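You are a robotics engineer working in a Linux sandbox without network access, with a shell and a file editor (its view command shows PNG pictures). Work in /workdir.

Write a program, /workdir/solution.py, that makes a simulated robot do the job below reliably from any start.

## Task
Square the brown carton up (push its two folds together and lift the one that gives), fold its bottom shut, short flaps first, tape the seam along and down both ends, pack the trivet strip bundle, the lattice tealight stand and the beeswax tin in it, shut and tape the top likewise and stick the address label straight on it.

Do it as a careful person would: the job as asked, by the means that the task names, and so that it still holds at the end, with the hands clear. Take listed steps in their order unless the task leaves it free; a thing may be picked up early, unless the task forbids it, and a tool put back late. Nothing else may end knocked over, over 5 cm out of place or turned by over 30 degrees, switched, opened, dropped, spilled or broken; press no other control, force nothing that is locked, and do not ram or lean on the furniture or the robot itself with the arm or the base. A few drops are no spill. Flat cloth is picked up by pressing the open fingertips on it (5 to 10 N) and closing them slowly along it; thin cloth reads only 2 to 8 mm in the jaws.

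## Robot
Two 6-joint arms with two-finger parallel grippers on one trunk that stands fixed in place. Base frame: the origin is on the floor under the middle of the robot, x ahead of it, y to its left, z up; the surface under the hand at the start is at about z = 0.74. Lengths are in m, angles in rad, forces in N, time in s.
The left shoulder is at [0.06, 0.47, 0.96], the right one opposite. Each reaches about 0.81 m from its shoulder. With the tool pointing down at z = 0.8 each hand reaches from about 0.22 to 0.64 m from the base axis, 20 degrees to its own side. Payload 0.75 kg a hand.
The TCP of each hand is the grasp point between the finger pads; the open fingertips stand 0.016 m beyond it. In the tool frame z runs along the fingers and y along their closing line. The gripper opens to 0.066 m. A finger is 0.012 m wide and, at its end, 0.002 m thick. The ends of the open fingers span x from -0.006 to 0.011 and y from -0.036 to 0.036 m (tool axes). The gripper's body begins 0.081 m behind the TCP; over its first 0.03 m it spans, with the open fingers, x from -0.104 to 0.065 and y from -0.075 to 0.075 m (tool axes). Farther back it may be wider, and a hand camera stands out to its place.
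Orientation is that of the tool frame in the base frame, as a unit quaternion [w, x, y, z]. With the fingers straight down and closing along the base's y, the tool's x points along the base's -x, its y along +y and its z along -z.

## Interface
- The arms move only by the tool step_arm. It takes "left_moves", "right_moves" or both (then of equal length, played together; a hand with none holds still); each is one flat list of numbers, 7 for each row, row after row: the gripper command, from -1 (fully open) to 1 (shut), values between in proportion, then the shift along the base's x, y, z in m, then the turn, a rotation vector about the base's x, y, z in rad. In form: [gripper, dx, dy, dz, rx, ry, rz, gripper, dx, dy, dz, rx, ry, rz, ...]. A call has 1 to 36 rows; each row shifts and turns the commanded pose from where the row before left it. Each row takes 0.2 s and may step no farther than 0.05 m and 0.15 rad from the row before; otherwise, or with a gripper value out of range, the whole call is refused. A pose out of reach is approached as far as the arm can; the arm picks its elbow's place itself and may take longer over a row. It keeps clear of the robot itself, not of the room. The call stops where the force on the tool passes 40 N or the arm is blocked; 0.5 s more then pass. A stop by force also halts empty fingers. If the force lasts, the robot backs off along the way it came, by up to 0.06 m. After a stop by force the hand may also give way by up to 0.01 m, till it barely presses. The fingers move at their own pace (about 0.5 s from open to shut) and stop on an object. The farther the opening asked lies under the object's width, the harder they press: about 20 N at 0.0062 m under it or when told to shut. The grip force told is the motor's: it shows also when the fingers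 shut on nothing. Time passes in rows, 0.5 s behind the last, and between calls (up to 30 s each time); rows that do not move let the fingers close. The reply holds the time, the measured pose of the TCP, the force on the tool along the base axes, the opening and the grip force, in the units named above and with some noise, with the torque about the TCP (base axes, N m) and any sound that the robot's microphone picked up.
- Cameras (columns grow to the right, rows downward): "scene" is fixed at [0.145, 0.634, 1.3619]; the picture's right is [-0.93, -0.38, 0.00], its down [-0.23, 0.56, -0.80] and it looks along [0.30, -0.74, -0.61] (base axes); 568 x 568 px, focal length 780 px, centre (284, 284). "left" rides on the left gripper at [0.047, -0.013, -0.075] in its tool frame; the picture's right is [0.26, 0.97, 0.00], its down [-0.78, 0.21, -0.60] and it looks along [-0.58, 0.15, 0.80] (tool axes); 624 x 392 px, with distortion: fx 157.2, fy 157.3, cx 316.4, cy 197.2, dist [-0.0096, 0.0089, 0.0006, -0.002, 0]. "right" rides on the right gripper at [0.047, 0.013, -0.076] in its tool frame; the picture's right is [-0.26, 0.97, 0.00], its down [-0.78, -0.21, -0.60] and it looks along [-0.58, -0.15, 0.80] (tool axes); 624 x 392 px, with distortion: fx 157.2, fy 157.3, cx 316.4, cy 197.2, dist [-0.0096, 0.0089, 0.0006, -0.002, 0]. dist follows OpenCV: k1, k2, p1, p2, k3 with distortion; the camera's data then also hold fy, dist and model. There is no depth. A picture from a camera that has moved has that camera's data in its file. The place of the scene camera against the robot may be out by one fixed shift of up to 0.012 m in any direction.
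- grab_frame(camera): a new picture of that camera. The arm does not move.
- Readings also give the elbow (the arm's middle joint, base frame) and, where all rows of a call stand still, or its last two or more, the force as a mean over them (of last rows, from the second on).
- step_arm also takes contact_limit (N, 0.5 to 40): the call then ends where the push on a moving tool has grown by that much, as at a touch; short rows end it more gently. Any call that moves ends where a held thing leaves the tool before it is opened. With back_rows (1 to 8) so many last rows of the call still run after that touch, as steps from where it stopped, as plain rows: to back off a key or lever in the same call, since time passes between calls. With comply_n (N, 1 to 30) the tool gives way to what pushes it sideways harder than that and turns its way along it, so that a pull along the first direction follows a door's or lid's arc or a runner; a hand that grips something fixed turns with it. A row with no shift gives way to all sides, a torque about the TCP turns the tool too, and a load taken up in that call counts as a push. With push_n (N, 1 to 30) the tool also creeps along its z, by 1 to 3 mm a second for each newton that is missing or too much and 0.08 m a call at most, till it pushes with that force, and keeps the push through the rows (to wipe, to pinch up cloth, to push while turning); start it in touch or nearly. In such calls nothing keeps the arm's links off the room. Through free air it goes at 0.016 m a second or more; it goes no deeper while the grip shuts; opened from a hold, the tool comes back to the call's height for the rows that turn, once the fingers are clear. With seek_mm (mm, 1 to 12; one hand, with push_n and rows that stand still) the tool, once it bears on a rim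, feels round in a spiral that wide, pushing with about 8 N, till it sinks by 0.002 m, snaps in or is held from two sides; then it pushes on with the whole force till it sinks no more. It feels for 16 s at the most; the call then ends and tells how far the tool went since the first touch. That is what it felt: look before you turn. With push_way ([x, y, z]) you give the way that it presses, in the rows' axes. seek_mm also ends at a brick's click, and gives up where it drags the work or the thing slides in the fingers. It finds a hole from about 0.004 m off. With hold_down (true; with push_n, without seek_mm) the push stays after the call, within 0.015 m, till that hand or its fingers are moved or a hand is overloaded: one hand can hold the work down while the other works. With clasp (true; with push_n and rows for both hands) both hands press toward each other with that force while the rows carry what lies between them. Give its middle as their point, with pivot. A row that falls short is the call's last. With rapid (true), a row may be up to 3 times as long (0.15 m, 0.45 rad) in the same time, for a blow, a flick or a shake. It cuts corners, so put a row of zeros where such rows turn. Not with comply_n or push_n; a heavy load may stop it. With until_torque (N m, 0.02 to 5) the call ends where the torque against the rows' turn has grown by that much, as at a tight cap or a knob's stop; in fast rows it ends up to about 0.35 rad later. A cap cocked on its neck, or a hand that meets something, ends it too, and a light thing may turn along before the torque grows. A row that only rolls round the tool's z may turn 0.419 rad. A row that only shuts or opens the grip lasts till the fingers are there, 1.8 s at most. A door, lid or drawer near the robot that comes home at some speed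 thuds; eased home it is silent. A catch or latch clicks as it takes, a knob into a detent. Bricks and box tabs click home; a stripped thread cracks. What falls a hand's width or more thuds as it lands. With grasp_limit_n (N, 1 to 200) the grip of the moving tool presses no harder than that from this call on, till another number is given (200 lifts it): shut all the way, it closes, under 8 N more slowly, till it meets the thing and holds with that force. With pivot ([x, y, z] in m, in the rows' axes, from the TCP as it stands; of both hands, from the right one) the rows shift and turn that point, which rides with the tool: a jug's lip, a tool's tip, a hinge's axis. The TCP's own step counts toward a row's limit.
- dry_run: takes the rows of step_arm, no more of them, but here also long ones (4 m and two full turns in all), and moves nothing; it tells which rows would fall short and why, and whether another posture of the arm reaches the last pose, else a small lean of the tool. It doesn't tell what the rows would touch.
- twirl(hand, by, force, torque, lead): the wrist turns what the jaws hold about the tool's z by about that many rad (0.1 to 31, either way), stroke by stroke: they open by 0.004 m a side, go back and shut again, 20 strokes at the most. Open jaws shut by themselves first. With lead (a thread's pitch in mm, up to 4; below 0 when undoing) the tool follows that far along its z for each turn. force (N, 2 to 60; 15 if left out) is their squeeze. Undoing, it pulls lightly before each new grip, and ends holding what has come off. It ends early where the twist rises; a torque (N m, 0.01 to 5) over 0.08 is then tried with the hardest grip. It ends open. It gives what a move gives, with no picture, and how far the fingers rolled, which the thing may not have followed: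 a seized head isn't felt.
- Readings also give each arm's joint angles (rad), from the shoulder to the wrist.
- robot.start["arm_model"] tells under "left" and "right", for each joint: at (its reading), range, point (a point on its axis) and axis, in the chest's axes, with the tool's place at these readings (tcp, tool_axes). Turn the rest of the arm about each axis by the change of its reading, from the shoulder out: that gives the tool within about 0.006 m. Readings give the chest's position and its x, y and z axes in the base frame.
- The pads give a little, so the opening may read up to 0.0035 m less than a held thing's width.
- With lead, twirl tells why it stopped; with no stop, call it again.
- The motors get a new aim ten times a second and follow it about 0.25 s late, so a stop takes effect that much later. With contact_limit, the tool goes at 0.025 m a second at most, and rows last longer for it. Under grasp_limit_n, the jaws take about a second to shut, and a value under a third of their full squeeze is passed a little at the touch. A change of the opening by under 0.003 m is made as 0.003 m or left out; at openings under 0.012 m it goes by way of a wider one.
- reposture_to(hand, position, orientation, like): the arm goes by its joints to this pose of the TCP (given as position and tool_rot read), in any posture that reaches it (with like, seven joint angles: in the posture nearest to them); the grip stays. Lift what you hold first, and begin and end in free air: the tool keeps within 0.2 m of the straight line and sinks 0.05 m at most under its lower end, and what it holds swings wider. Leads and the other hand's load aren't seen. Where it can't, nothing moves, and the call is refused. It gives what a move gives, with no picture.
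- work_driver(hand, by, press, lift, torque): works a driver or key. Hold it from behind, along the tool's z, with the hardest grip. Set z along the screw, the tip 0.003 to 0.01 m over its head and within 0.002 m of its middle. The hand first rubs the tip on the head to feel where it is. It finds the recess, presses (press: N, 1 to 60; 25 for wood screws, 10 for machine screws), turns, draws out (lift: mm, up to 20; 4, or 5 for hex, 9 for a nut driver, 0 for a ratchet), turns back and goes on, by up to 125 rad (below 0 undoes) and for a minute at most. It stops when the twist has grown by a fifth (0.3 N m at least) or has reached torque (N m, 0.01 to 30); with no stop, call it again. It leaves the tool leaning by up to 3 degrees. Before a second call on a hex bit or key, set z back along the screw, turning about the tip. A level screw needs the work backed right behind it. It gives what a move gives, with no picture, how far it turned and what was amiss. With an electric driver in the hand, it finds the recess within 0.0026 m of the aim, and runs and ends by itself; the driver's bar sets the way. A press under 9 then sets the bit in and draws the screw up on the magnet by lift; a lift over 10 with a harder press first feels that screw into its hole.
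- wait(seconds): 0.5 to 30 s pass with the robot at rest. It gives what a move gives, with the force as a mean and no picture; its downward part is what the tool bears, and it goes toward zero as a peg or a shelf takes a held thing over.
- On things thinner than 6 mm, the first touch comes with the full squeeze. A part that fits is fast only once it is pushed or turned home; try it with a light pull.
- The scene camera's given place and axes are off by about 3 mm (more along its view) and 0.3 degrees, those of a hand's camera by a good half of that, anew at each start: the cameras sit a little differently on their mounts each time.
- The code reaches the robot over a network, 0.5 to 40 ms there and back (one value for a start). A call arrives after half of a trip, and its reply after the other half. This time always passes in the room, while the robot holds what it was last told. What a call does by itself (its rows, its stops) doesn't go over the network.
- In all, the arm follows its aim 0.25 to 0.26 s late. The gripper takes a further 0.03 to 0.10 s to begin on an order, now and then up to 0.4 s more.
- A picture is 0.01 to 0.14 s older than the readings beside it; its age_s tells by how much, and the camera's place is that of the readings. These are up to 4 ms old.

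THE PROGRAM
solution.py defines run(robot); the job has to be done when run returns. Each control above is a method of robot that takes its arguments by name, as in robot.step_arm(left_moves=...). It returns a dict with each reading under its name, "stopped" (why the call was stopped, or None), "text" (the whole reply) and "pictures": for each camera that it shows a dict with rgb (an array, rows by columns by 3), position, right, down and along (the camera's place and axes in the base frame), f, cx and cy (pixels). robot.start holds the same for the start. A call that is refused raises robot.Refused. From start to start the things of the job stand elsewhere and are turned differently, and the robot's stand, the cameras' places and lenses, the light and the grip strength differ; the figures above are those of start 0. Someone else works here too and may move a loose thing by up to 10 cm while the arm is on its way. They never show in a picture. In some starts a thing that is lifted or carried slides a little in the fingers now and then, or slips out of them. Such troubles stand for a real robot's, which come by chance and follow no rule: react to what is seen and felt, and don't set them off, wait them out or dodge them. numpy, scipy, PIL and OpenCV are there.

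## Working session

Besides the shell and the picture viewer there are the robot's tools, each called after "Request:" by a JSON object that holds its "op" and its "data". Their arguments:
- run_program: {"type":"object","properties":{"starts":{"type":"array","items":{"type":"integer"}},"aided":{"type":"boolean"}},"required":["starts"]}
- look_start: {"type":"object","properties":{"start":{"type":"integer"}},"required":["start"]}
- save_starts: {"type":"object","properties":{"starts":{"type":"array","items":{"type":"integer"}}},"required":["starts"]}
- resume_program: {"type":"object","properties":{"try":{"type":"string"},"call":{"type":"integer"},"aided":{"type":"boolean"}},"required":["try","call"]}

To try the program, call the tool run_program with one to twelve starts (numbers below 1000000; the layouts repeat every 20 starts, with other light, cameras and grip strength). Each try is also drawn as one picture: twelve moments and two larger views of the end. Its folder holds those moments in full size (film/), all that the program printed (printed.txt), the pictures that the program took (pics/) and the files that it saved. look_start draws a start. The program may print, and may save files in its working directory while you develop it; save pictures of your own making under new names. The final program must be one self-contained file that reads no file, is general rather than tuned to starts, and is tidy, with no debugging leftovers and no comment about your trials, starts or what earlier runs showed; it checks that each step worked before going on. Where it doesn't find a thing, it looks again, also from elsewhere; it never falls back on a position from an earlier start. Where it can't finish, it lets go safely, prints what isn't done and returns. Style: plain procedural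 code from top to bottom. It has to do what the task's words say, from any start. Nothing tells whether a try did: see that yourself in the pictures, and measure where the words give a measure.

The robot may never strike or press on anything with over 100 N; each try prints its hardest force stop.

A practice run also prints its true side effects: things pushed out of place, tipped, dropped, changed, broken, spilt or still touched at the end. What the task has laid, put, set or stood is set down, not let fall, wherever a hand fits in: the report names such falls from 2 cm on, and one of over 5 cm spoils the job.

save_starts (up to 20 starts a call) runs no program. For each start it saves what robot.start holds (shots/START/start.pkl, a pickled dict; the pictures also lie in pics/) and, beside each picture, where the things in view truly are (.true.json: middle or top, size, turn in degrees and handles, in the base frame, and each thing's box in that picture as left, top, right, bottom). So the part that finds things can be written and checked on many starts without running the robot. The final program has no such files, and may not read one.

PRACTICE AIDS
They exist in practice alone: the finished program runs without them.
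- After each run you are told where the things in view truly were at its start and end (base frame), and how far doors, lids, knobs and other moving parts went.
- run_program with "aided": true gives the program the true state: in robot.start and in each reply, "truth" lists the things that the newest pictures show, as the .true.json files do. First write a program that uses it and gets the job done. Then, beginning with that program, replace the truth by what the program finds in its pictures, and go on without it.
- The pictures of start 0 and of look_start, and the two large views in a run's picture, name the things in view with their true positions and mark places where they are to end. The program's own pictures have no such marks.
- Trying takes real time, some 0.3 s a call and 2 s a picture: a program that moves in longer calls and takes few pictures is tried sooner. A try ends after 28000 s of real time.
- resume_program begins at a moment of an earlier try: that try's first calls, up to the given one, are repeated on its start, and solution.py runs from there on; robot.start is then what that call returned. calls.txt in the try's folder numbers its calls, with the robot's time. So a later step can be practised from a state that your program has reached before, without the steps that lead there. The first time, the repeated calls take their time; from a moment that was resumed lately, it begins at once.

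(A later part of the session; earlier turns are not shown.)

```bash
cd /workdir; cat dev/src/f_carton.py dev/src/g_flaps.py
```

```text
# ---------------------------------------------------------------- erecting the carton

SITE = {}
USUAL_SPOT = vec(0.32, -0.17, 0)
ON_FLAPS = TABLE + HINGE[0] + FLAP
ON_BOTTOM = TABLE + LID
CLASP_GAP, CLASP_SHIFT = 0.032, 0.048


def outward(R, hand):
    """The direction out of that end of the carton which is nearer to a hand."""
    return R[:, 0] * np.sign(R[1, 0]) * SIDE[hand]


def fold_tool(R, hand):
    return frame(-cos(38) * Z - sin(38) * outward(R, hand), -X)


def clasp_aim(hand, p, R, grip, back=0.0, force=0.0):
    """Open fingertips on an end wall. The grip is (place, camera's side, lean) in the carton's axes."""
    out, side = outward(R, hand), R @ grip[1]
    lean = grip[2] + np.clip(np.degrees(SIDE[hand] * side[1]), -8, 8)
    return *touching(p + R @ grip[0] + (END + back) * out, -out, side, lean), CLASP_GAP, -force * out


def away(R):
    """The level direction across the carton, away from the robot."""
    return unit(np.cross(outward(R, "left"), Z))


def roll_path(p, R, rising, end, offset, camera, lean=0):
    """The carton's poses, each with its grip, as it is lifted, rolled a quarter and set down."""
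    turn = wrap(90 - heading(R[:, 0]), 180)
    path = [(p, R, (offset @ R, camera @ R, 0))]
    for t in np.linspace(0, 1, 16):
        axes = about(Z, t * turn) @ about(np.cross(rising, Z), 90 * t) @ R
        path.append((level(p + t * (end - p)) + 0.9 * Z, axes, (offset @ R, camera @ R, t * lean)))
    return path + [(end, *path[-1][1:])]


def onto_flaps(p, R, corner, spot):
    middle = level(p + CLASP_SHIFT / np.tan(np.radians(corner)) * R[:, 0]) + (TABLE + FLANK) * Z
    return roll_path(middle, R, -R[:, 2], spot + ON_FLAPS * Z, CLASP_SHIFT * Z, R[:, 2])


def onto_side(p, R, _, spot):
    return roll_path(p, R, away(R), spot + (TABLE + FLANK) * Z, CLASP_SHIFT * away(R), -Z)


def onto_bottom(p, R, _, spot):
    return roll_path(p, R, R[:, 2], spot + ON_BOTTOM * Z, CLASP_SHIFT * Z + 0.033 * R[:, 2], -R[:, 2], -12)


def drag_path(hand, p, R, goal, turn, alone=False):
    """The aims of fingertips that press on the flat carton as it slides to a goal and turns."""
    spot, side, gap = NIL, -away(R), OPEN
    if not alone:
        side, gap = outward(R, hand), 0.03
        spot = (0.155 if hand == "left" else 0.085) * side
        spot += np.clip(0.28 - (p + spot)[0], -0.035, 0.04) * away(R)
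    return [(*touching(level(p + t * (goal - p)) + about(Z, t * turn) @ spot + (TABLE + 0.009) * Z,
                       -Z, about(Z, t * turn) @ side, 14 if hand == "left" else 0), gap) for t in np.linspace(0, 1, 15)]


def plan_site():
    """Chooses where to open and to work the carton; gives the boxes that must then be free."""
    p, R, _, _ = carton()
    fixed = obstacles("carton", *GOODS)
    goods = [outline(body(name, *THING[name])) for name in GOODS]

    def clasps(*steps):
        return [(hand, *clasp_aim(hand, *step, back)[:2])
                for step in steps for hand in HANDS for back in (0, 0.02)]

    def opening_needs(place, turn):
        axes = lying(90 * np.sign(R[1, 0]) + turn)
        poses = clasps(onto_flaps(place - WIDTH / 2 * axes[:, 0], axes, 90, place)[0])
        poses += [(hand, *tip_at(place + TABLE * Z + far * outward(axes, hand), fold_tool(axes, hand)))
                  for hand in HANDS for far in (0.175, 0.195)]
        poses.append(("left", *drag_path("left", place, R, place + vec(0.01, -0.01, 0), 0)[-1][:2]))
        bent = place - 0.12 * axes[:, 0] + (TABLE + 0.053) * Z
        there = place + p[2] * Z
        slid = [blend(a, b, t) for a, b in (((p, R), (there, R)), ((there, R), (there, axes)), ((p, R), (there, axes)))
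                for t in (0.5, 1)]
        return poses, [*zip(*carton_boxes(bent, axes, 135, np.zeros(8)))] + [
            (*step, vec(LENGTH + WIDTH, 0.01, 2 * (HINGE[0] + FLAP)) / 2) for step in slid]

    def working_needs(place, _):
        first = onto_side(place + ON_FLAPS * Z, frame(-Z, Y), 90, place)
        second = onto_bottom(*first[-1][:2], 90, place)
        sizes = [(yaw, vec(2 * END + 0.03, 2 * FLANK + 0.01, 0.1)) for yaw in range(0, 180, 20)]
        sizes.append((90, vec(2 * END + 0.01, 2 * (HINGE[0] + FLAP) + 0.01, 0.1)))
        return clasps(first[0], first[-1], second[0], second[-1]), [
            box for spot in (place, USUAL_SPOT) for yaw, size in sizes
            for box in moved([block(NIL, size)], spot + TABLE * Z, about(Z, yaw))]

    def best(needs, usual, shifts, turns):
        rated = []
        for x, y, turn in itertools.product((0.32, 0.31), usual + shifts, turns):
            poses, boxes = needs(vec(x, y, 0), turn)
            room = min(hand_room(*aim, fixed) if postures(hand, *aim) else -1 for hand, *aim in poses)
            boxes += [box for _, *aim in poses for box in moved(hand_boxes(CLASP_GAP), *aim)]
            in_the_way = sum(clearance(points, as_boxes(boxes)) < 0.005 for points in goods)
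            cost = (400 * max(0.006 - room, 0) + 0.8 * in_the_way
                    + 12 * abs(y - usual) + 30 * (0.32 - x) + 0.15 * abs(turn))
            rated.append((cost, (vec(x, y, 0), turn), boxes))
        return min(rated, key=lambda r: r[0])[1:]

    (SITE["spot"], _), working = best(working_needs, USUAL_SPOT[1], np.arange(-0.01, 0.07, 0.01), [0])
    SITE["flat"], unfolding = best(opening_needs, -0.21, np.arange(-0.04, 0.17, 0.02), (0, -8))
    return as_boxes(working + unfolding)


def drag():
    """Slides the flat carton under the fingertips to where it is to be opened; turning it takes both hands."""
    goal, slant = SITE["flat"]
    for attempt in range(6):
        p, R, _, _ = carton()
        turn = wrap(90 + slant - heading(R[:, 0]), 180)
        if np.abs(level(p) - goal).max() < 0.008 + 0.001 * attempt and abs(turn) < 3 + attempt:
            return
        paths = both(drag_path, p, R, goal, turn)
        if abs(turn) < 3 or best_posture("left", paths["left"])[0] < 0:
            paths, turn = {"right": drag_path("right", p, R, goal, 0, alone=True)}, 0
            go_home("left")
        reach({hand: [(*overhead(hand, *aims[0][:2]), OPEN)] + aims for hand, aims in paths.items()})
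        look(*paths, slide=0.003)
        if np.linalg.norm(carton()[0] - p) > 0.01:
            continue
        go({hand: (aims[0][0] + 0.015 * Z, *aims[0][1:]) for hand, aims in paths.items()})
        go({hand: (*aims[0], -3 * Z) for hand, aims in paths.items()}, step=0.006, free=False)
        felt = {hand: lag(hand) * Z for hand in paths}
        play({hand: [(point + felt[hand], *rest, -8 * Z) for point, *rest in aims[:1] + aims]
              for hand, aims in paths.items()}, free=False)
        went = level(np.mean([lag(hand) for hand in paths], axis=0))
        shift(dict.fromkeys(paths, 0.01 * Z), step=0.006, free=False)
        go({hand: (*overhead(hand, *aims[-1][:2]), OPEN) for hand, aims in paths.items()})
        expect(goal + went + p[2] * Z, about(Z, turn) @ R)
        look(*paths, slide=0.012, yaw=5)
    raise RuntimeError("the flat carton would not slide into place")


def open_folds():
    """Pushes the two folds together, lifts the one that gives and bends it well past square."""
    def beside(hand, back, z, push=NIL):
        return *tip_at(level(carton()[0]) + (0.175 + back) * outward(carton()[1], hand) + z * Z, tools[hand]), 0, push

    def squeeze(back, force, lift=0.0):
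        return {anchor: beside(anchor, back, height[anchor], force * u - 1.5 * Z),
                lifter: beside(lifter, back - 0.002, height[lifter] + lift, -force * u)}

    def arc(angle):
        return start + WIDTH * ((cos(angle) - cos(7)) * u + (sin(angle) - sin(7)) * Z)

    drag()
    p, R, _, _ = carton()
    u = unit(level(R[:, 0]))
    anchor, lifter = HANDS if u[1] < 0 else HANDS[::-1]
    tools = {hand: fold_tool(R, hand) for hand in HANDS}
    reach({hand: [(*beside(hand, 0.04, TABLE + 0.13)[:2], OPEN), beside(hand, 0, TABLE)] for hand in HANDS})
    look(slide=0.002, yaw=0.5)
    if np.linalg.norm(carton()[0] - p) > 0.015:
        raise RuntimeError("the flat carton has been moved")
    for up in (0.034, 0.022, 0.011):
        go(both(beside, 0.018, TABLE + up))
    go(both(beside, 0.015, TABLE - 0.003, -2.5 * Z), step=0.005, free=False)
    touch = {hand: fingertips(hand)[2] for hand in HANDS}
    height = {anchor: touch[anchor] + 0.001, lifter: touch[lifter] + 0.006}
    for _ in range(7):
        go(both(beside, 0.016, TABLE + 0.02), step=0.01, free=False)
        go(squeeze(0.016, 0), step=0.005, free=False)
        go(squeeze(0.001, 2), step=0.004, free=False)
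        too_high = {anchor: max(fingertips(anchor)[2] - touch[anchor] - 0.001, 0),
                    lifter: fingertips(lifter)[2] - touch[lifter] - 0.006}
        print('   height',[(h,((fingertips(h)[2]-touch[h])*1000).round(1),round(touch[h],4),LINK['reading'][h+'_force'][2]) for h in HANDS])
        if max(map(abs, too_high.values())) < 0.0009:
            break
        height = {hand: height[hand] - 0.8 * too_high[hand] for hand in HANDS}
    for force, lift in ((10, 0), (14, 0.012)):
        go(squeeze(0.001, force, lift), step=0.004, still=2 * (lift > 0))
        print('   fold',force,[(h,((fingertips(h)[2]-touch[h])*1000).round(1),((pose(h)[0]-ARM[h]['p'])@u*1000).round(1)) for h in HANDS])
    base, start = pose(anchor)[0], pose(lifter)[0]
    if (base - ARM[anchor]["p"] - start + ARM[lifter]["p"]) @ u > 0.02:
        raise RuntimeError("the fingers slid off the fold")
    for angle, force in ((12, 10), (20, 7), (35, 5), (50, 4), (65, 3), (80, 3)):
        push = force * unit(arc(angle) - base)
        go({anchor: (base, None, None, push - 4 * Z), lifter: (arc(angle), None, None, -push)}, step=0.008)
        print('   arc',angle,[(h,((pose(h)[0]-ARM[h]['p'])*1000).round(0)) for h in HANDS])
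    go({lifter: (arc(88), None, None, -u - 7 * Z)}, step=0.008)
    go({anchor: (base - 0.03 * u + 0.03 * Z,)})
    go({anchor: (base - 0.12 * u + 0.2 * Z, None, OPEN)})
    play({lifter: [(arc(angle), None, None, -u - np.interp(angle, (100, 120), (7, 4)) * Z) for angle in range(90, 136, 3)]})
    call("wait", seconds=3)
    play({lifter: [(arc(angle) + 0.015 * Z,) for angle in np.arange(130, 74, -5)]}, free=False)
    go({lifter: (ARM[lifter]["p"] + 0.06 * u + 0.08 * Z, None, OPEN)}, step=0.02)
    expect(level(p) - WIDTH / 2 * (1 - cos(83)) * u + (TABLE + CARD + WIDTH / 2 * sin(83)) * Z, corner=83)
    look(unless=(p, R, 2), slide=0.01, yaw=3, corner=5, rise=0.001, flaps=dict.fromkeys(range(8), 1))


def roll_over(plan, top):
    """Clasps the carton by its ends and rolls it as a plan says, so that its top faces the given way."""
    def aims(step, back=0.0, force=0.0, up=0.0):
        return {hand: clasp_aim(hand, step[0] + up * Z, *step[1:], back + felt[hand], force) for hand in HANDS}

    if carton()[1][:, 2] @ top > 0.7:
        return
    felt = dict.fromkeys(HANDS, 0)
    path = plan(*carton()[:3], SITE["spot"])
    reach({hand: [(*aims(path[0], 0.07, up=0.1)[hand][:2], OPEN)] + [aims(step)[hand] for step in path] for hand in HANDS})
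    go({hand: (*aim[:2], OPEN) for hand, aim in aims(path[0], 0.06, up=0.05).items()})
    look(slide=0.002, yaw=0.5, corner=0.5)
    path = plan(*carton()[:3], SITE["spot"])
    go(aims(path[0], 0.025, up=0.03))
    go(aims(path[0], 0.02))
    settle(*HANDS, within=0.002)
    go(aims(path[0], -0.008), step=0.006, free=False)
    felt = {hand: (pose(hand)[0] - ARM[hand]["p"]) @ outward(path[0][1], hand) - 0.008 for hand in HANDS}
    print('   felt',felt)
    go(aims(path[0], force=7))
    go(aims(path[1], force=7), step=0.015)
    play({hand: [aims(step, force=7)[hand] for step in path[2:-1]] for hand in HANDS})
    print('   held',[(h,((pose(h)[0]-ARM[h]['p'])*1000).round(0)) for h in HANDS])
    before = carton()
    expect(*path[-1][:2])
    go(aims(path[-1], force=7, up=0.015), step=0.015)
    go(aims(path[-1], force=7, up=-0.003), step=0.005)
    go(aims(path[-1], 0.02), step=0.01, free=False)
    go(aims(path[-1], 0.025, up=0.03))
    go({hand: (*aim[:2], OPEN) for hand, aim in aims(path[-1], 0.08, up=0.1).items()})
    look(unless=before, slide=0.008, yaw=3, corner=4, rise=0.001, flaps=dict.fromkeys(range(8), 1.5))


# ---------------------------------------------------------------- folding the flaps

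def hinge(flap):
    """The middle of a flap's hinge and the way out of its wall."""
    p, R, corner, _ = carton()
    middles, axes, _ = carton_boxes(p, R, corner, np.zeros(8))
    return middles[flap + 4] - FLAP / 2 * axes[flap + 4][:, 1], unit(level(axes[flap + 4][:, 2]))


def upper_flap(way):
    """The number of the flap that stands on the wall which faces that way."""
    return max(upper_flaps(), key=lambda flap: hinge(flap)[1] @ way)


def short_flaps():
    return {hand: upper_flap(SIDE[hand] * Y) for hand in HANDS}


def long_flaps():
    return {hand: upper_flap(-SIDE[hand] * X) for hand in HANDS}


def on_flap(flap, angle, radius):
    """A point in a flap that is bent by an angle, and the way out of its outer face."""
    middle, out = hinge(flap)
    return middle + radius * (cos(angle) * Z - sin(angle) * out), cos(angle) * out + sin(angle) * Z


def approach(plan, back=0.08, **doubts):
    """Brings the open hands behind the first poses of their plans, and looks at the carton."""
    plans = {}
    for hand in HANDS:
        aims = plan(hand)
        p, R = aims[0][:2]
        far = next((far for far in np.arange(back, 0, -0.01) if postures(hand, p - (far + 0.01) * R[:, 2], R)), 0)
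        plans[hand] = [(p - far * R[:, 2], R, OPEN), *aims]
    reach(plans)
    look(**doubts)


def check_flaps(flaps, low, high):
    angles = carton()[3][list(flaps)]
    if angles.min() < low or angles.max() > high:
        raise RuntimeError(f"flaps rest at {angles.round()} degrees, not between {low} and {high}")


def start_short_flaps():
    """Bends the short flaps with the near corners held between the fingers, so the tube stays square."""
    def aim(hand, angle, back=0.0):
        R = carton()[1]
        out, across = outward(R, hand), away(R)
        ahead = sin(35) * across - cos(35) * out
        corner = hinge(long_flaps()["left"])[0] + END * out + 0.002 * across - CARD * Z
        point = corner + 0.05 * (cos(angle) * Z - sin(angle) * out) + 0.016 * (cos(35) * across - sin(35) * out)
        return *touching(point - back * ahead, ahead, -Z, -60), 0.032

    approach(lambda hand: [aim(hand, 0, 0.03), aim(hand, 90)], slide=0.002, yaw=0.5, corner=0.5)
    go(both(aim, 0, 0.025))
    settle(*HANDS, within=0.002)
    angles = [*range(0, 91, 6), *range(80, 19, -10)]
    play({hand: [aim(hand, 0, back) for back in (0.016, 0.008)] + [aim(hand, a) for a in angles] for hand in HANDS},
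         free=False)
    go(both(aim, 15, 0.04), step=0.01)
    expect(flaps=dict.fromkeys(short_flaps().values(), 43))
    doubt(0.006, 2, 3, dict.fromkeys(short_flaps().values(), 5))


def crease_short_flaps():
    """Presses the short flaps far into the carton and holds them there, so that they stay down."""
    def aim(hand, angle, up=0.003, force=0.0):
        flap = short_flaps()[hand]
        point, normal = on_flap(flap, angle, 0.042)
        side = SIDE[hand] * away(carton()[1])
        R = frame(-Z - np.interp(angle, (60, 130), (0.7, 0.3)) * hinge(flap)[1], side)
        return *tip_at(point - 0.012 * side + up * Z, R), 0, -force * normal

    approach(lambda hand: [aim(hand, 0, 0.04), aim(hand, 90), aim(hand, 140)], 0.03, slide=0.001)
    first = min(carton()[3][flap] for flap in short_flaps().values()) - 20
    go(both(aim, first, 0.04))
    go(both(aim, first))
    settle(*HANDS, within=0.002)
    play({hand: [aim(hand, a, force=np.interp(a, (first + 15, 100), (0, 5))) for a in np.linspace(first, 138, 16)]
          for hand in HANDS}, free=False)
    print('   short',[(ARM[h]['push'].round(1),((pose(h)[0]-ARM[h]['p'])*1000).round(0)) for h in HANDS])
    go(both(aim, 138, -0.001, 7))
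    print('   short',[(ARM[h]['push'].round(1),((pose(h)[0]-ARM[h]['p'])*1000).round(0)) for h in HANDS])
    call("wait", seconds=30)
    play({hand: [aim(hand, a, 0.006, (a - 80) / 18) for a in (125, 110, 95, 80)] + [aim(hand, 40, 0.06)]
          for hand in HANDS}, free=False)
    go({hand: (*aim(hand, 40, 0.08)[:2], OPEN) for hand in HANDS})
    expect(flaps=dict.fromkeys(short_flaps().values(), 84))
    look(corner=2, flaps=dict.fromkeys(short_flaps().values(), 4))
    check_flaps(short_flaps().values(), 77, 110)


def turn_carton(flap):
    """Turns the carton clockwise till a flap faces left, with two corners caged between the fingers."""
    def to_go():
        return wrap(90 - heading(hinge(flap)[1]))

    def there():
        return abs(to_go()) < 7 and np.linalg.norm(level(carton()[0]) - goal) < 0.012

    def aim(hand, t, back=0.0, up=0.0):
        p, R, corner, _ = carton()
        ahead = (t - 1) * to_go()
        out = compass(90 * SIDE[hand] - 45 + ahead)
        fold = max(folds(corner) @ (about(Z, t * to_go()) @ R).T, key=lambda fold: fold @ out)
        lean = sin(40) * compass(95 + ahead / 3) + cos(40) * Z if hand == "left" else sin(20) * out + cos(20) * Z
        tool = frame(-lean, out)
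        point = p + t * level(goal - p) + level(fold) + (0.01 + back - 0.024 * np.hypot(*tool[:2, 1])) * out
        return *tip_at(point + (0.029 + up - 0.024 * abs(tool[2, 1])) * Z - 0.0025 * tool[:, 0], tool), 0.048

    goal = SITE["spot"] + 0.015 * X * (flap % 2 == 0)
    for _ in range(3):
        if there():
            return
        approach(lambda hand: [aim(hand, 0, 0.016, 0.04)] + [aim(hand, t) for t in np.linspace(0, 1, 8)], slide=0.001)
        go(both(aim, 0, 0.016, 0.04))
        settle(*HANDS, within=0.002)
        go(both(aim, 0, 0.012), step=0.015)
        play({hand: [aim(hand, 0, 0.006)] + [aim(hand, t) for t in np.linspace(0, 1.02, 24)] + [aim(hand, 1, 0.012)]
              for hand in HANDS}, free=False)
        go(both(aim, 1, 0.025, 0.05))
        go({hand: (*aim(hand, 1, 0.045, 0.08)[:2], OPEN) for hand in HANDS})
        expect(goal + carton()[0][2] * Z, about(Z, to_go()) @ carton()[1])
        look(slide=0.006, yaw=4, corner=1)
    if not there():
        raise RuntimeError("the carton would not turn")


def crease_long_flaps():
    """Pushes the long flaps, which now face the arms, past the short ones and presses them flat."""
    def aim(hand, angle, back=0.0, up=0.0, force=0.0):
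        flap = upper_flap(SIDE[hand] * Y)
        point, normal = on_flap(flap, angle, np.interp(angle, (0, 45, 70), (0.045, 0.052, 0.044)))
        R = frame(-Z - hinge(flap)[1], Z)
        return point + (0.002 + back) * normal + up * Z - R @ vec(0.004, 0, TIP), R, OPEN, -force * normal

    def bent():
        flap = upper_flap(Y)
        height = np.mean([fingertips(hand)[2] for hand in HANDS]) - hinge(flap)[0][2]
        apart = (fingertips("left") - fingertips("right")) @ hinge(flap)[1]
        return np.degrees(np.arctan2(FLANK + 0.003 - apart / 2, height))

    approach(lambda hand: [aim(hand, 0, 0.025), aim(hand, 96)], slide=0.001)
    first = min(carton()[3][upper_flaps()[:2]])
    go(both(aim, first, 0.018))
    settle(*HANDS, within=0.002)
    for angle in np.linspace(first, 45, 9):
        go(both(aim, angle, force=np.interp(angle, (first, first + 15), (0, 5))), step=0.005, free=False)
        print('   long',round(angle),round(bent()),[((pose(h)[0]-ARM[h]['p'])*1000).round(0) for h in HANDS])
    for force in range(7, 20, 2):
        if bent() > 35:
            break
        go(both(aim, 45, force=force), still=2)
        print('   force',force,round(bent()),[((pose(h)[0]-ARM[h]['p'])*1000).round(0) for h in HANDS])
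    for angle in (55,70,85,96):
        go(both(aim, angle, force=5), step=0.01)
        print('   long',angle,round(bent()),[((pose(h)[0]-ARM[h]['p'])*1000).round(0) for h in HANDS])
    if bent() < 78:
        raise RuntimeError("the long flaps would not go down")
    call("wait", seconds=20)
    play({hand: [aim(hand, a, up=0.008) for a in (85, 70, 55, 40)] + [aim(hand, 30, 0.02, 0.04)] for hand in HANDS}, free=False)
    expect(flaps=dict(zip(upper_flaps(), (52, 52, 86, 86))))
    doubt(0.008, 3, 2, dict.fromkeys(upper_flaps(), 4))
```

```bash
cd /workdir; cat dev/src/h_tape.py dev/src/i_pack.py dev/src/j_label.py dev/src/z_run.py
```

```text
# ---------------------------------------------------------------- taping
# The gun's x runs along its handle to its head and its y toward its roll. It is gripped from
# above as it lies, and swings down in the fingers as it is lifted. While it is held, GUN has
# its place in the tool's axes and how far it is turned there.

ROLLER, ROLLER_RADIUS = vec(0.235, -0.0335, 0), 0.012
GUN_BOXES = [(NIL, np.eye(3), vec(0.058, 0.0095, 0.0135)),
             *[(vec(0.13, 0.028, 0), about(Z, a), vec(0.053, 0.0105, 0.024)) for a in np.arange(0, 180, 22.5)],
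             (vec(0.155, 0.005, -0.027), np.eye(3), vec(0.085, 0.03, 0.002))]


def in_hand(state):
    return state[:3], rotation(state[3:]) @ np.column_stack([Z, Y, -X])


def measure_gun(first=False):
    """Fits the gun's handle and roll to a picture from the hand that holds it."""
    def model(y):
        return seen_from(as_boxes(moved(moved(GUN_BOXES, *in_hand(guess + y)), *pose("right"))), *camera_pose(picture))

    box, place, direction = edge_points(as_boxes(GUN_BOXES)[2], 0.003)
    edges = [column[(box == 0) | (box < 9) & (direction[:, 0] == 0)] for column in (box, place, direction)]
    picture = take("right")
    for widening, swung in ((1, 0), (2.5, 0), (2.5, -0.18), (2.5, 0.18), (4, 0))[first:]:
        guess = GUN["state"] + vec(0, 0, 0, 0, swung, 0)
        spread = vec(0.002 * widening, 0.001, 0.003 * widening, 0.06, 0.05 * widening, 0.015)
        fit = max((fit_edges(picture, picture["card"], edges, model, np.diag(spread ** 2)) for _ in range(5)),
                  key=lambda f: f["score"])
        if opening("right") > 0.015 and fit["share"] > 0.62:
            GUN["state"] = guess + fit["y"]
            return
    raise RuntimeError("the tape gun is not in the hand as it should be")


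def gun_arc(name, rise, head=0.244, length=0.252, lean=20):
    """The pose of the hand that holds the gun's handle while its head rests on the table."""
    place, way, upturned = THING[name][0], compass(THING[name][1]), name != "gun"
    height = TABLE + 0.015 + (0.007 if upturned else 0.014) * cos(rise) + length * sin(rise)
    p = place + (head - length * cos(rise)) * way + height * Z
    lean = min(lean, 400 * (p[0] - 0.24))
    return p, frame(sin(lean) * way - cos(lean) * Z, way if upturned else -way)


def drawn_in(p):
    """A point nearer to the robot, from where the hanging gun gets past the leaflet."""
    return vec(min(p[0], 0.36), *p[1:])


def take_gun():
    def lift():
        return [gun_arc(name, rise, 0.244 - 0.0015 * rise) for rise in range(0, 73, 4)]

    name = "gun"
    for _ in range(3):
        reach({"right": [(lift()[0][0] + 0.1 * Z, lift()[0][1], OPEN), *lift()]})
        if refind(name, "right"):
            break
        name = search_for("gun", "upturned gun")
    else:
        raise RuntimeError("the tape gun does not lie still")
    go({"right": (lift()[0][0] + 0.04 * Z, lift()[0][1], 0.05)})
    settle("right", within=0.002)
    go({"right": lift()[0]}, step=0.015)
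    go({"right": (None, None, 0)}, still=3)
    GUN["state"] = vec(-0.006, 0, 0.016, 0, -0.05, 0)
    play({"right": lift()}, free=False)
    shift({"right": 0.07 * Z}, step=0.012, still=2)
    measure_gun(first=True)
    go({"right": (drawn_in(ARM["right"]["p"]),)}, step=0.025)
    del THING[name]
    THING["gun"] = SITE["gun"]


def put_gun():
    p, R = in_hand(GUN["state"])
    arc = [gun_arc("gun", rise, 0.244, (p + R @ ROLLER)[2] + 0.01, 20 + rise / 6) for rise in range(76, -1, -4)]
    go({"right": (drawn_in(arc[0][0]) + 0.04 * Z, arc[0][1])}, step=0.02)
    go({"right": (arc[0][0] + 0.04 * Z,)}, step=0.02)
    go({"right": arc[0]}, step=0.01, free=False)
    play({"right": arc}, free=False)
    go({"right": (None, None, 0.05)}, still=2)
    GUN.clear()
    shift({"right": 0.1 * Z}, step=0.02)


def on_seam(ahead, up):
    """The point so far to the right of the upper seam's middle and so high above it."""
    return carton()[0] + ahead * seamwise() + (LID + up) * Z


def seamwise():
    return unit(level(outward(carton()[1], "right")))


def gun_aim(ahead, up, lean, push=NIL):
    """Puts the roller's middle at a point by the seam, with the handle leaning to the right."""
    head, roll = -cos(lean) * Z - sin(lean) * seamwise(), sin(lean) * Z - cos(lean) * seamwise()
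    p, axes = in_hand(GUN["state"])
    swung = unit(axes[:, 0] * vec(1, 0, 1))
    R = np.column_stack([head, roll, np.cross(head, roll)]) @ np.array([swung, Y, np.cross(swung, Y)])
    return on_seam(ahead, up) - R @ (p + axes @ ROLLER), R, 0, push


def holding_aim(ahead, up, push=NIL):
    """Puts the left fingertips on both sides of a point by the seam."""
    return *tip_at(on_seam(ahead, up), frame(seamwise() - Z, Z)), 0.054, push


def hold_flaps():
    reach({"left": [(*holding_aim(-0.1, 0.08)[:2], OPEN), holding_aim(-0.08, 0), holding_aim(-0.13, -0.05)]})
    look("left", slide=0.001)
    go({"left": holding_aim(-0.08, 0.055)})
    settle("left", within=0.002)
    for up, force in ((0.035, 1), (0.02, 5), (0.002, 9)):
        go({"left": holding_aim(-0.08, up, -force * Z)}, step=0.008, free=False)
    expect(flaps=dict.fromkeys(upper_flaps(), 90))
    look("left", slide=0.003)
    if fingertips("left")[2] > on_seam(0, 0.008)[2]:
        raise RuntimeError("the long flaps would not lie flat")


def tape_along(force):
    """Rolls from the middle of the seam out over its right end."""
    go({"right": gun_aim(0.02, 0.04, 18)}, step=0.02)
    measure_gun()
    go({"right": gun_aim(-0.002, 0.024, 18)}, step=0.015)
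    settle("right", within=0.002)
    go({"right": gun_aim(-0.002, ROLLER_RADIUS, 18, -2 * Z)}, step=0.005, free=False)
    go({"right": gun_aim(-0.002, ROLLER_RADIUS, 18, -force * Z)}, still=1)
    up = ROLLER_RADIUS + lag("right")[2]
    play({"right": [gun_aim(x, up, 18 - 60 * x, -force * Z) for x in np.r_[-0.002, -0.002:0.135:0.005]]})
    go({"right": gun_aim(0.15, 0.015, 20)}, step=0.01, free=False)


def tape_down(force):
    """Rolls down the right end wall while the left hand backs the other one."""
    def aims(depth, back, push):
        return {"left": holding_aim(-END - 0.006 - back, -0.036, push * seamwise()),
                "right": gun_aim(END + ROLLER_RADIUS + back + felt, -depth, 88, -push * seamwise())}

    felt = 0
    go({"left": holding_aim(-0.08, 0.015)}, free=False)
    go({"left": holding_aim(-0.135, 0.015), "right": gun_aim(0.15, 0.01, 55)})
    go(aims(0.012, 0.022, 0))
    for depth in (0.019, 0.015):
        measure_gun()
        go(aims(depth, 0.009, 0), step=0.01, free=False)
        settle(*HANDS, within=0.002)
        go(aims(depth, 0, 1), step=0.004, free=False)
        go(aims(depth, 0, force), still=1)
        felt += (lag("right") - lag("left")) @ seamwise()
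    measure_gun()
    go(aims(0.05, 0, force), step=0.004)
    go(aims(0.045, 0.02, 0), step=0.01, free=False)
    go({"right": gun_aim(0.22, -0.02, 50)}, step=0.02)


def bare_spots(picture):
    """How many pieces of the seam's right half, and of the wall below it, show no tape."""
    across = np.cross(Z, seamwise()) * vec(-0.045, 0.045, -0.015, -0.006, 0.006, 0.015)[:, None]
    middles = [on_seam(x, 0) for x in np.arange(0.009, END, 0.0184)] + [on_seam(END, -z) for z in (0.013, 0.028, 0.044)]
    eye, axes = camera_pose(picture)
    rgb = lookup(picture["rgb"].astype("f4") + 3, project(picture, (np.array(middles)[:, None] + across - eye) @ axes))
    warmth = np.log(rgb[..., 0] / rgb[..., 2])
    print('   tape',(np.sort(warmth[:, 2:])[:, -2] - warmth[:, :2].min(1)).round(2))
    return np.count_nonzero(np.sort(warmth[:, 2:])[:, -2] - warmth[:, :2].min(1) < 0.3)


def tape_half():
    """Tapes the right half of the upper seam and down the end wall, again if tape is missing."""
    go_home(*HANDS)
    take_gun()
    for force in (7.5, 9, 10.5):
        go({"right": gun_aim(0.28, 0.04, 8)}, step=0.025)
        hold_flaps()
        tape_along(force)
        tape_down(force)
        go({"right": gun_aim(0.29, TABLE + 0.05 - on_seam(0, 0)[2], 8), "left": holding_aim(-0.16, 0.06)}, step=0.02)
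        bare = bare_spots(look("right", slide=0.004)[0])
        if not bare:
            break
    put_gun()
    if bare > 1:
        raise RuntimeError("the tape would not stick")




# ---------------------------------------------------------------- packing

SLOTS = {"trivet": ((0.02, 0.023), (-0.02, 0.023), (-0.026, 0.023), (0.02, 0.02), (-0.02, 0.02)),
         "tin": ((-0.04, -0.036), (-0.036, -0.036)), "stand": ((0.028, -0.035), (0.033, -0.035))}


def finger_at(hand, point):
    """Shut fingertips by a long flap, a little to the left of the given point, where both arms reach."""
    slant = 0.15 * hinge(long_flaps()[hand])[1] - (0.7 if hand == "left" else -0.4) * seamwise()
    return *tip_at(point - 0.04 * seamwise(), frame(-Z - slant, Z + 0.5 * SIDE[hand] * X)), 0


def lever(aim, angles, force):
    """Leads the long flaps through the angles, each hand pushing as hard as its flap turns out to need."""
    forces = dict.fromkeys(HANDS, force)
    for angle in angles:
        ways = {hand: np.sign(angles[0] - angles[-1]) * on_flap(long_flaps()[hand], angle, 0)[1] for hand in HANDS}
        go({hand: (*aim(hand, angle), forces[hand] * ways[hand]) for hand in HANDS}, step=0.004, free=False)
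        for hand in HANDS:
            forces[hand] = np.clip(forces[hand] - ways[hand] @ lag(hand) / softness(hand, ways[hand]), 0, 10)
        print('   lever',round(angle),[(round(forces[h],1),(lag(h)*1000).round(0)) for h in HANDS])


def splay():
    """Bends the long flaps outward and holds them there, so that a hand fits in between."""
    def aim(hand, angle, back=0.0, up=0.0):
        point, normal = on_flap(long_flaps()[hand], max(angle, -88) if hand == "left" else angle, 0.054)
        return finger_at(hand, point - (0.004 + back) * normal + up * Z)

    approach(lambda hand: [aim(hand, 0, 0.015, 0.04), aim(hand, -100)], 0.05, slide=0.001)
    first = max(carton()[3][upper_flaps()[:2]])
    go(both(aim, first, 0.018, 0.04))
    go(both(aim, first, 0.018), step=0.015)
    settle(*HANDS, within=0.002)
    go(both(aim, first), step=0.006, free=False)
    lever(aim, np.linspace(first, -100, 16)[1:], 1.5)
    call("wait", seconds=30)
    play({hand: [(*aim(hand, a, 0.002), (a + 55) / 15 * Z) for a in range(-95, -54, 8)]
          + [aim(hand, -40, 0.015, up) for up in (0.01, 0.04)] for hand in HANDS}, free=False)
    go({hand: (*aim(hand, -40, 0.015, 0.07)[:2], OPEN) for hand in HANDS})
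    expect(flaps=dict(zip(long_flaps().values(), (-54, -62))))
    look(slide=0.006, yaw=3, flaps=dict.fromkeys(long_flaps().values(), 6))
    check_flaps(long_flaps().values(), -90, -38)


def unsplay():
    """Lifts the long flaps by their free edges and bends them back until they lean out only a little."""
    def aim(hand, angle, back=0.0, up=0.0):
        flap = long_flaps()[hand]
        angle = max(angle, carton()[3][flap])
        out = 0.006 + back + 0.018 * sin(max(angle, 0))
        return finger_at(hand, on_flap(flap, angle, FLAP)[0] + out * hinge(flap)[1] + (up - 0.016) * Z)

    if carton()[3][upper_flaps()[:2]].max() > -1:
        splay()
    first = min(carton()[3][upper_flaps()[:2]])
    approach(lambda hand: [aim(hand, first, 0.012, 0.04), aim(hand, 30)], 0.05, slide=0.001)
    go(both(aim, first, 0.012, 0.04))
    go(both(aim, first, 0.012), step=0.015)
    settle(*HANDS, within=0.002)
    go(both(aim, first), step=0.006, free=False)
    lever(aim, np.linspace(first, 9, 12)[1:], 0)
    go(both(aim, -10, 0.01), step=0.006, free=False)
    go({hand: (*aim(hand, -10, 0.012, 0.06)[:2], OPEN) for hand in HANDS})
    expect(flaps=dict.fromkeys(long_flaps().values(), -10))
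    look(slide=0.004, yaw=3, flaps=dict.fromkeys(long_flaps().values(), 6))
    check_flaps(long_flaps().values(), -25, -1)


def slots(name):
    """The free ones of a good's usual places in the carton, or else any that are free."""
    def free(offsets):
        places = [(level(p) + along * seamwise() + across * away(R) + FLOOR * Z, heading(seamwise()))
                  for along, across in offsets]
        return [place for place in places if clearance(outline(body(name, *place)), boxes) > 0.003]

    (p, R, _, _), boxes = carton(), obstacles(name)
    anywhere = itertools.product(np.linspace(-0.06, 0.06, 7), (-0.036, -0.018, 0, 0.018, 0.036))
    return free(SLOTS[name]) or free(sorted(anywhere, key=lambda offset: np.hypot(*vec(*offset) - SLOTS[name][0])))


def stepping_stones(name):
    """Places on the table from where the right hand can carry a good into the carton."""
    boxes = obstacles(name)
    landings = {lean: sorted((g for slot in slots(name) for g in grasps("right", name, *slot, lean, boxes, True)),
                             key=lambda g: -g[0]) for lean in LEANS}
    near = itertools.islice(table_places(name, level(carton()[0]) + vec(-0.05, 0.2, 0)), 80)
    usable = (place for place in near if any(
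        route("right", name, place, grasps("right", name, *place, lean, boxes), ends, boxes)[0] > 0.0045
        for lean, ends in landings.items() if ends))
    return itertools.islice(usable, 12)


def pack():
    """Sets the goods down side by side on the carton's floor, the trivet first if it can be."""
    def pack_one(name):
        if not carry(name, lambda: slots(name)) and not in_carton(THING[name][0]):
            if bring(name, lambda: stepping_stones(name)):
                carry(name, lambda: slots(name))
        return in_carton(THING[name][0])

    go_home(*HANDS)
    for _ in SLOTS:
        waiting = [name for name in SLOTS if not in_carton(THING[name][0])]
        if waiting and not any(pack_one(name) for name in waiting):
            raise RuntimeError(f"the {waiting[0]} cannot be brought into the carton")


# ---------------------------------------------------------------- the label
# A place of the label is its middle and the direction away from the end that is pinched.
# A pinch is the pitch and the twist of the left hand against it, and the side of the camera.

LABEL = vec(0.057, 0.038, 0.0002)
PINCHES = list(itertools.product((20, 24), (0, -12, -24, -36), (1, -1)))
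FEEDER, PINCHED, HANGING = 0.075, 0.016, 0.098


def pinch_aim(middle, way, pinch, back=0.0, gap=None):
    pitch, twist, side = pinch
    R = about(np.cross(Z, way), pitch) @ about(Z, twist) @ frame(way, side * np.cross(Z, way))
    return middle - (LABEL[0] - PINCHED) * way - R @ vec(0.0025, 0, TIP + back), R, gap


def label_goal():
    return on_seam(0, 0) + 0.027 * away(carton()[1]), seamwise()


def dab_aim(ahead, up, gap, force=0.0):
    """The right fingertips on the label, so far to the right of its middle."""
    middle, way = label_goal()
    return *touching(middle + ahead * way + up * Z, -Z, way, 12), gap, -force * Z


def peel_label():
    """Pinches the end that stands out of the feeder and brings the label over the carton."""
    def path(pinch):
        (place, yaw), (goal, along) = THING["label"], label_goal()
        middle, way = place + (TABLE + FEEDER) * Z, compass(yaw)
        free = middle - 0.02 * way + 0.11 * Z
        steps = [(middle - 0.03 * way + 0.09 * Z, way), (middle - 0.03 * way, way), (middle, way),
                 (middle - 0.015 * way + 0.015 * Z, way), (middle - 0.025 * way + 0.05 * Z, way)]
        steps += [(free + t * level(goal - free), compass(yaw + t * (heading(along) - yaw))) for t in np.linspace(0, 1, 20)]
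        return [pinch_aim(*step, pinch) for step in steps + [(goal, along)]]

    def merit(pinch):
        room = hand_room(*path(pinch)[1][:2], obstacles("label"))
        return min(best_posture("left", path(pinch))[0], 0.15, 10 * room) + 0.002 * pinch[1]

    for _ in range(3):
        pinch = max(PINCHES, key=merit)
        reach({"left": [(*path(pinch)[0][:2], OPEN), *path(pinch)]})
        if refind("label", "left"):
            break
        search_for("label")
    else:
        raise RuntimeError("the label does not lie still")
    aims = path(pinch)
    go({"left": (*aims[1][:2], 0.024)})
    settle("left")
    go({"left": aims[2]}, step=0.01)
    go({"left": (None, None, 0)}, still=3, free=False)
    for aim in aims[3:6]:
        go({"left": aim}, step=0.008, free=False)
    play({"left": aims[6:-1]})
    return pinch


def fit_label(picture, end, way, droop):
    """How far the label is shifted ahead and to the left and is turned, if the picture shows it."""
    def model(y):
        R = about(Z, heading(way)) @ about(Y, droop + y[3]) @ about(Z, y[2])
        return seen_from(as_boxes([(end + R @ vec(LABEL[0] - PINCHED + y[0], y[1], 0), R, LABEL)]), *camera_pose(picture))

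    edges = edge_points(LABEL[None], 0.004)
    edges = [column[edges[1][:, 2] > 0] for column in edges]
    fit = max((fit_edges(picture, picture["white"], edges, model, np.diag(vec(0.004, 0.005, 6, 0.1 + droop / 10) ** 2))
               for _ in range(5)), key=lambda f: f["score"])
    print('   label fit',fit["y"],round(fit["share"],2))
    return fit["y"][:3] if fit["share"] > 0.5 else None


def stick_label():
    """Lays the label beside the seam from its far end on, and presses it down all over."""
    def lowered(height, gap=None, back=0.0):
        middle, way = label_goal()
        end = middle + (LABEL[0] - np.sqrt(HANGING ** 2 - height ** 2)) * way + height * Z
        way = about(Z, -askew[2]) @ way
        return pinch_aim(end + (LABEL[0] - PINCHED - askew[0]) * way - askew[1] * np.cross(Z, way), way, pinch, back, gap)

    def view():
        return look("right", slide=0.002)[0], seamwise()

    for _ in range(3):
        go_home(*HANDS)
        pinch = peel_label()
        reach({"right": [dab_aim(0.09, 0.11, OPEN), dab_aim(0.05, 0, OPEN), dab_aim(-0.05, 0, OPEN)]})
        picture, way = view()
        askew = fit_label(picture, fingertips("left") + 0.0025 * pose("left")[1][:, 0], way, pinch[0] + 14)
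        if askew is not None:
            break
    else:
        raise RuntimeError("the label is not in the hand")
    go({"left": lowered(0.064)}, step=0.01)
    settle("left")
    play({"left": [lowered(height) for height in np.linspace(0.06, 0.006, 14)]}, free=False)
    go({"right": dab_aim(0.04, 0.025, 0.04)})
    settle("right", within=0.002)
    go({"right": dab_aim(0.04, 0, 0.04, 5)}, step=0.008, still=2)
    go({"left": lowered(0.01, 0.012)}, still=2, free=False)
    go({"left": lowered(0.01, 0.012, 0.03)}, step=0.005, free=False)
    go({"left": lowered(0.03, OPEN, 0.1)})
    for gap in (0.054, 0.02):
        play({"right": [dab_aim(ahead, up, gap, force) for ahead in np.linspace(0.047, -0.047, 6)
                        for up, force in ((0.01, 0), (0.01, 0), (0.002, 0), (0, 5), (0, 5), (0.002, 0), (0.01, 0))]}, free=False)
    go({"right": dab_aim(0.06, 0.09, OPEN)})
    picture, way = view()
    askew = fit_label(picture, label_goal()[0] - (LABEL[0] - PINCHED) * way, way, 0)
    if askew is None or abs(askew[2]) > 5:
        raise RuntimeError("the label does not lie straight")


# ---------------------------------------------------------------- the job

def begin(robot):
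    LINK.update(robot=robot, reading=robot.start)
    BELIEF.update(x=np.zeros(45), P=np.zeros((45, 45)), axes=np.eye(3))
    for hand in HANDS:
        ARM[hand] = {"gap": OPEN, "bias": np.zeros(6), "load": []}
        adopt(hand)


def let_go():
    """Stops pushing, lays the gun down if it is held, and takes the open hands up and away."""
    for hand in HANDS:
        if hand == "right" and GUN and opening(hand) > 0.015:
            go({hand: gun_aim(0.28, 0.04, 8)}, step=0.02, free=False)
            put_gun()
        with contextlib.suppress(RuntimeError):
            p, R = pose(hand)
            go({hand: (p - 0.03 * R[:, 2] + 0.02 * Z, R)}, step=0.01, free=False)
            go({hand: overhead(hand, ARM[hand]["p"], R)}, step=0.02, free=False)
        swing({hand: [at_home(hand, ARM[hand]["q"])]}, {hand: OPEN})
        reposture(hand, ARM[hand]["q"])
    GUN.clear()


def insist(step, *arguments):
    """Does a step; after a mishap it lets go, looks at the carton anew and tries again."""
    for _ in range(3):
        try:
            return step(*arguments)
        except RuntimeError as trouble:
            print(f"Trying again, as {trouble}.")
            let_go()
            look_from_above()
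        strayed = np.linalg.norm(level(carton()[0]) - SITE["spot"]) > 0.025
        if strayed and upper_flaps() and carton()[3].min() > -30:
            with contextlib.suppress(RuntimeError):
                turn_carton(upper_flap(Y))
    return step(*arguments)


def turn(quarters):
    for _ in range(quarters):
        insist(turn_carton, upper_flap(-X))


def square_up():
    make_room(plan_site())
    insist(open_folds)
    insist(roll_over, onto_flaps, -Z)


def fold_shut():
    insist(crease_short_flaps)
    turn(1)
    insist(crease_long_flaps)
    turn(1)


def fold_bottom():
    insist(start_short_flaps)
    fold_shut()


def tape_seam():
    insist(tape_half)
    turn(2)
    insist(tape_half)


def turn_over():
    insist(roll_over, onto_side, X)
    insist(roll_over, onto_bottom, Z)


def fill():
    SITE["spot"] = USUAL_SPOT
    insist(turn_carton, upper_flap(Y))
    insist(splay)
    insist(pack)
    insist(unsplay)


STEPS = (("find the things", find_everything), ("square the carton up", square_up),
         ("fold the bottom shut", fold_bottom), ("tape the bottom", tape_seam),
         ("turn the carton over", turn_over), ("pack the goods", fill), ("fold the top shut", fold_shut),
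         ("tape the top", tape_seam), ("stick the label on", stick_label))


def run(robot):
    begin(robot)
    for done, (_, step) in enumerate(STEPS):
        try:
            step()
        except RuntimeError as trouble:
            print(f"Stopped, as {trouble}. Not done: {', '.join(name for name, _ in STEPS[done:])}.")
            break
    with contextlib.suppress(RuntimeError):
        let_go()
```

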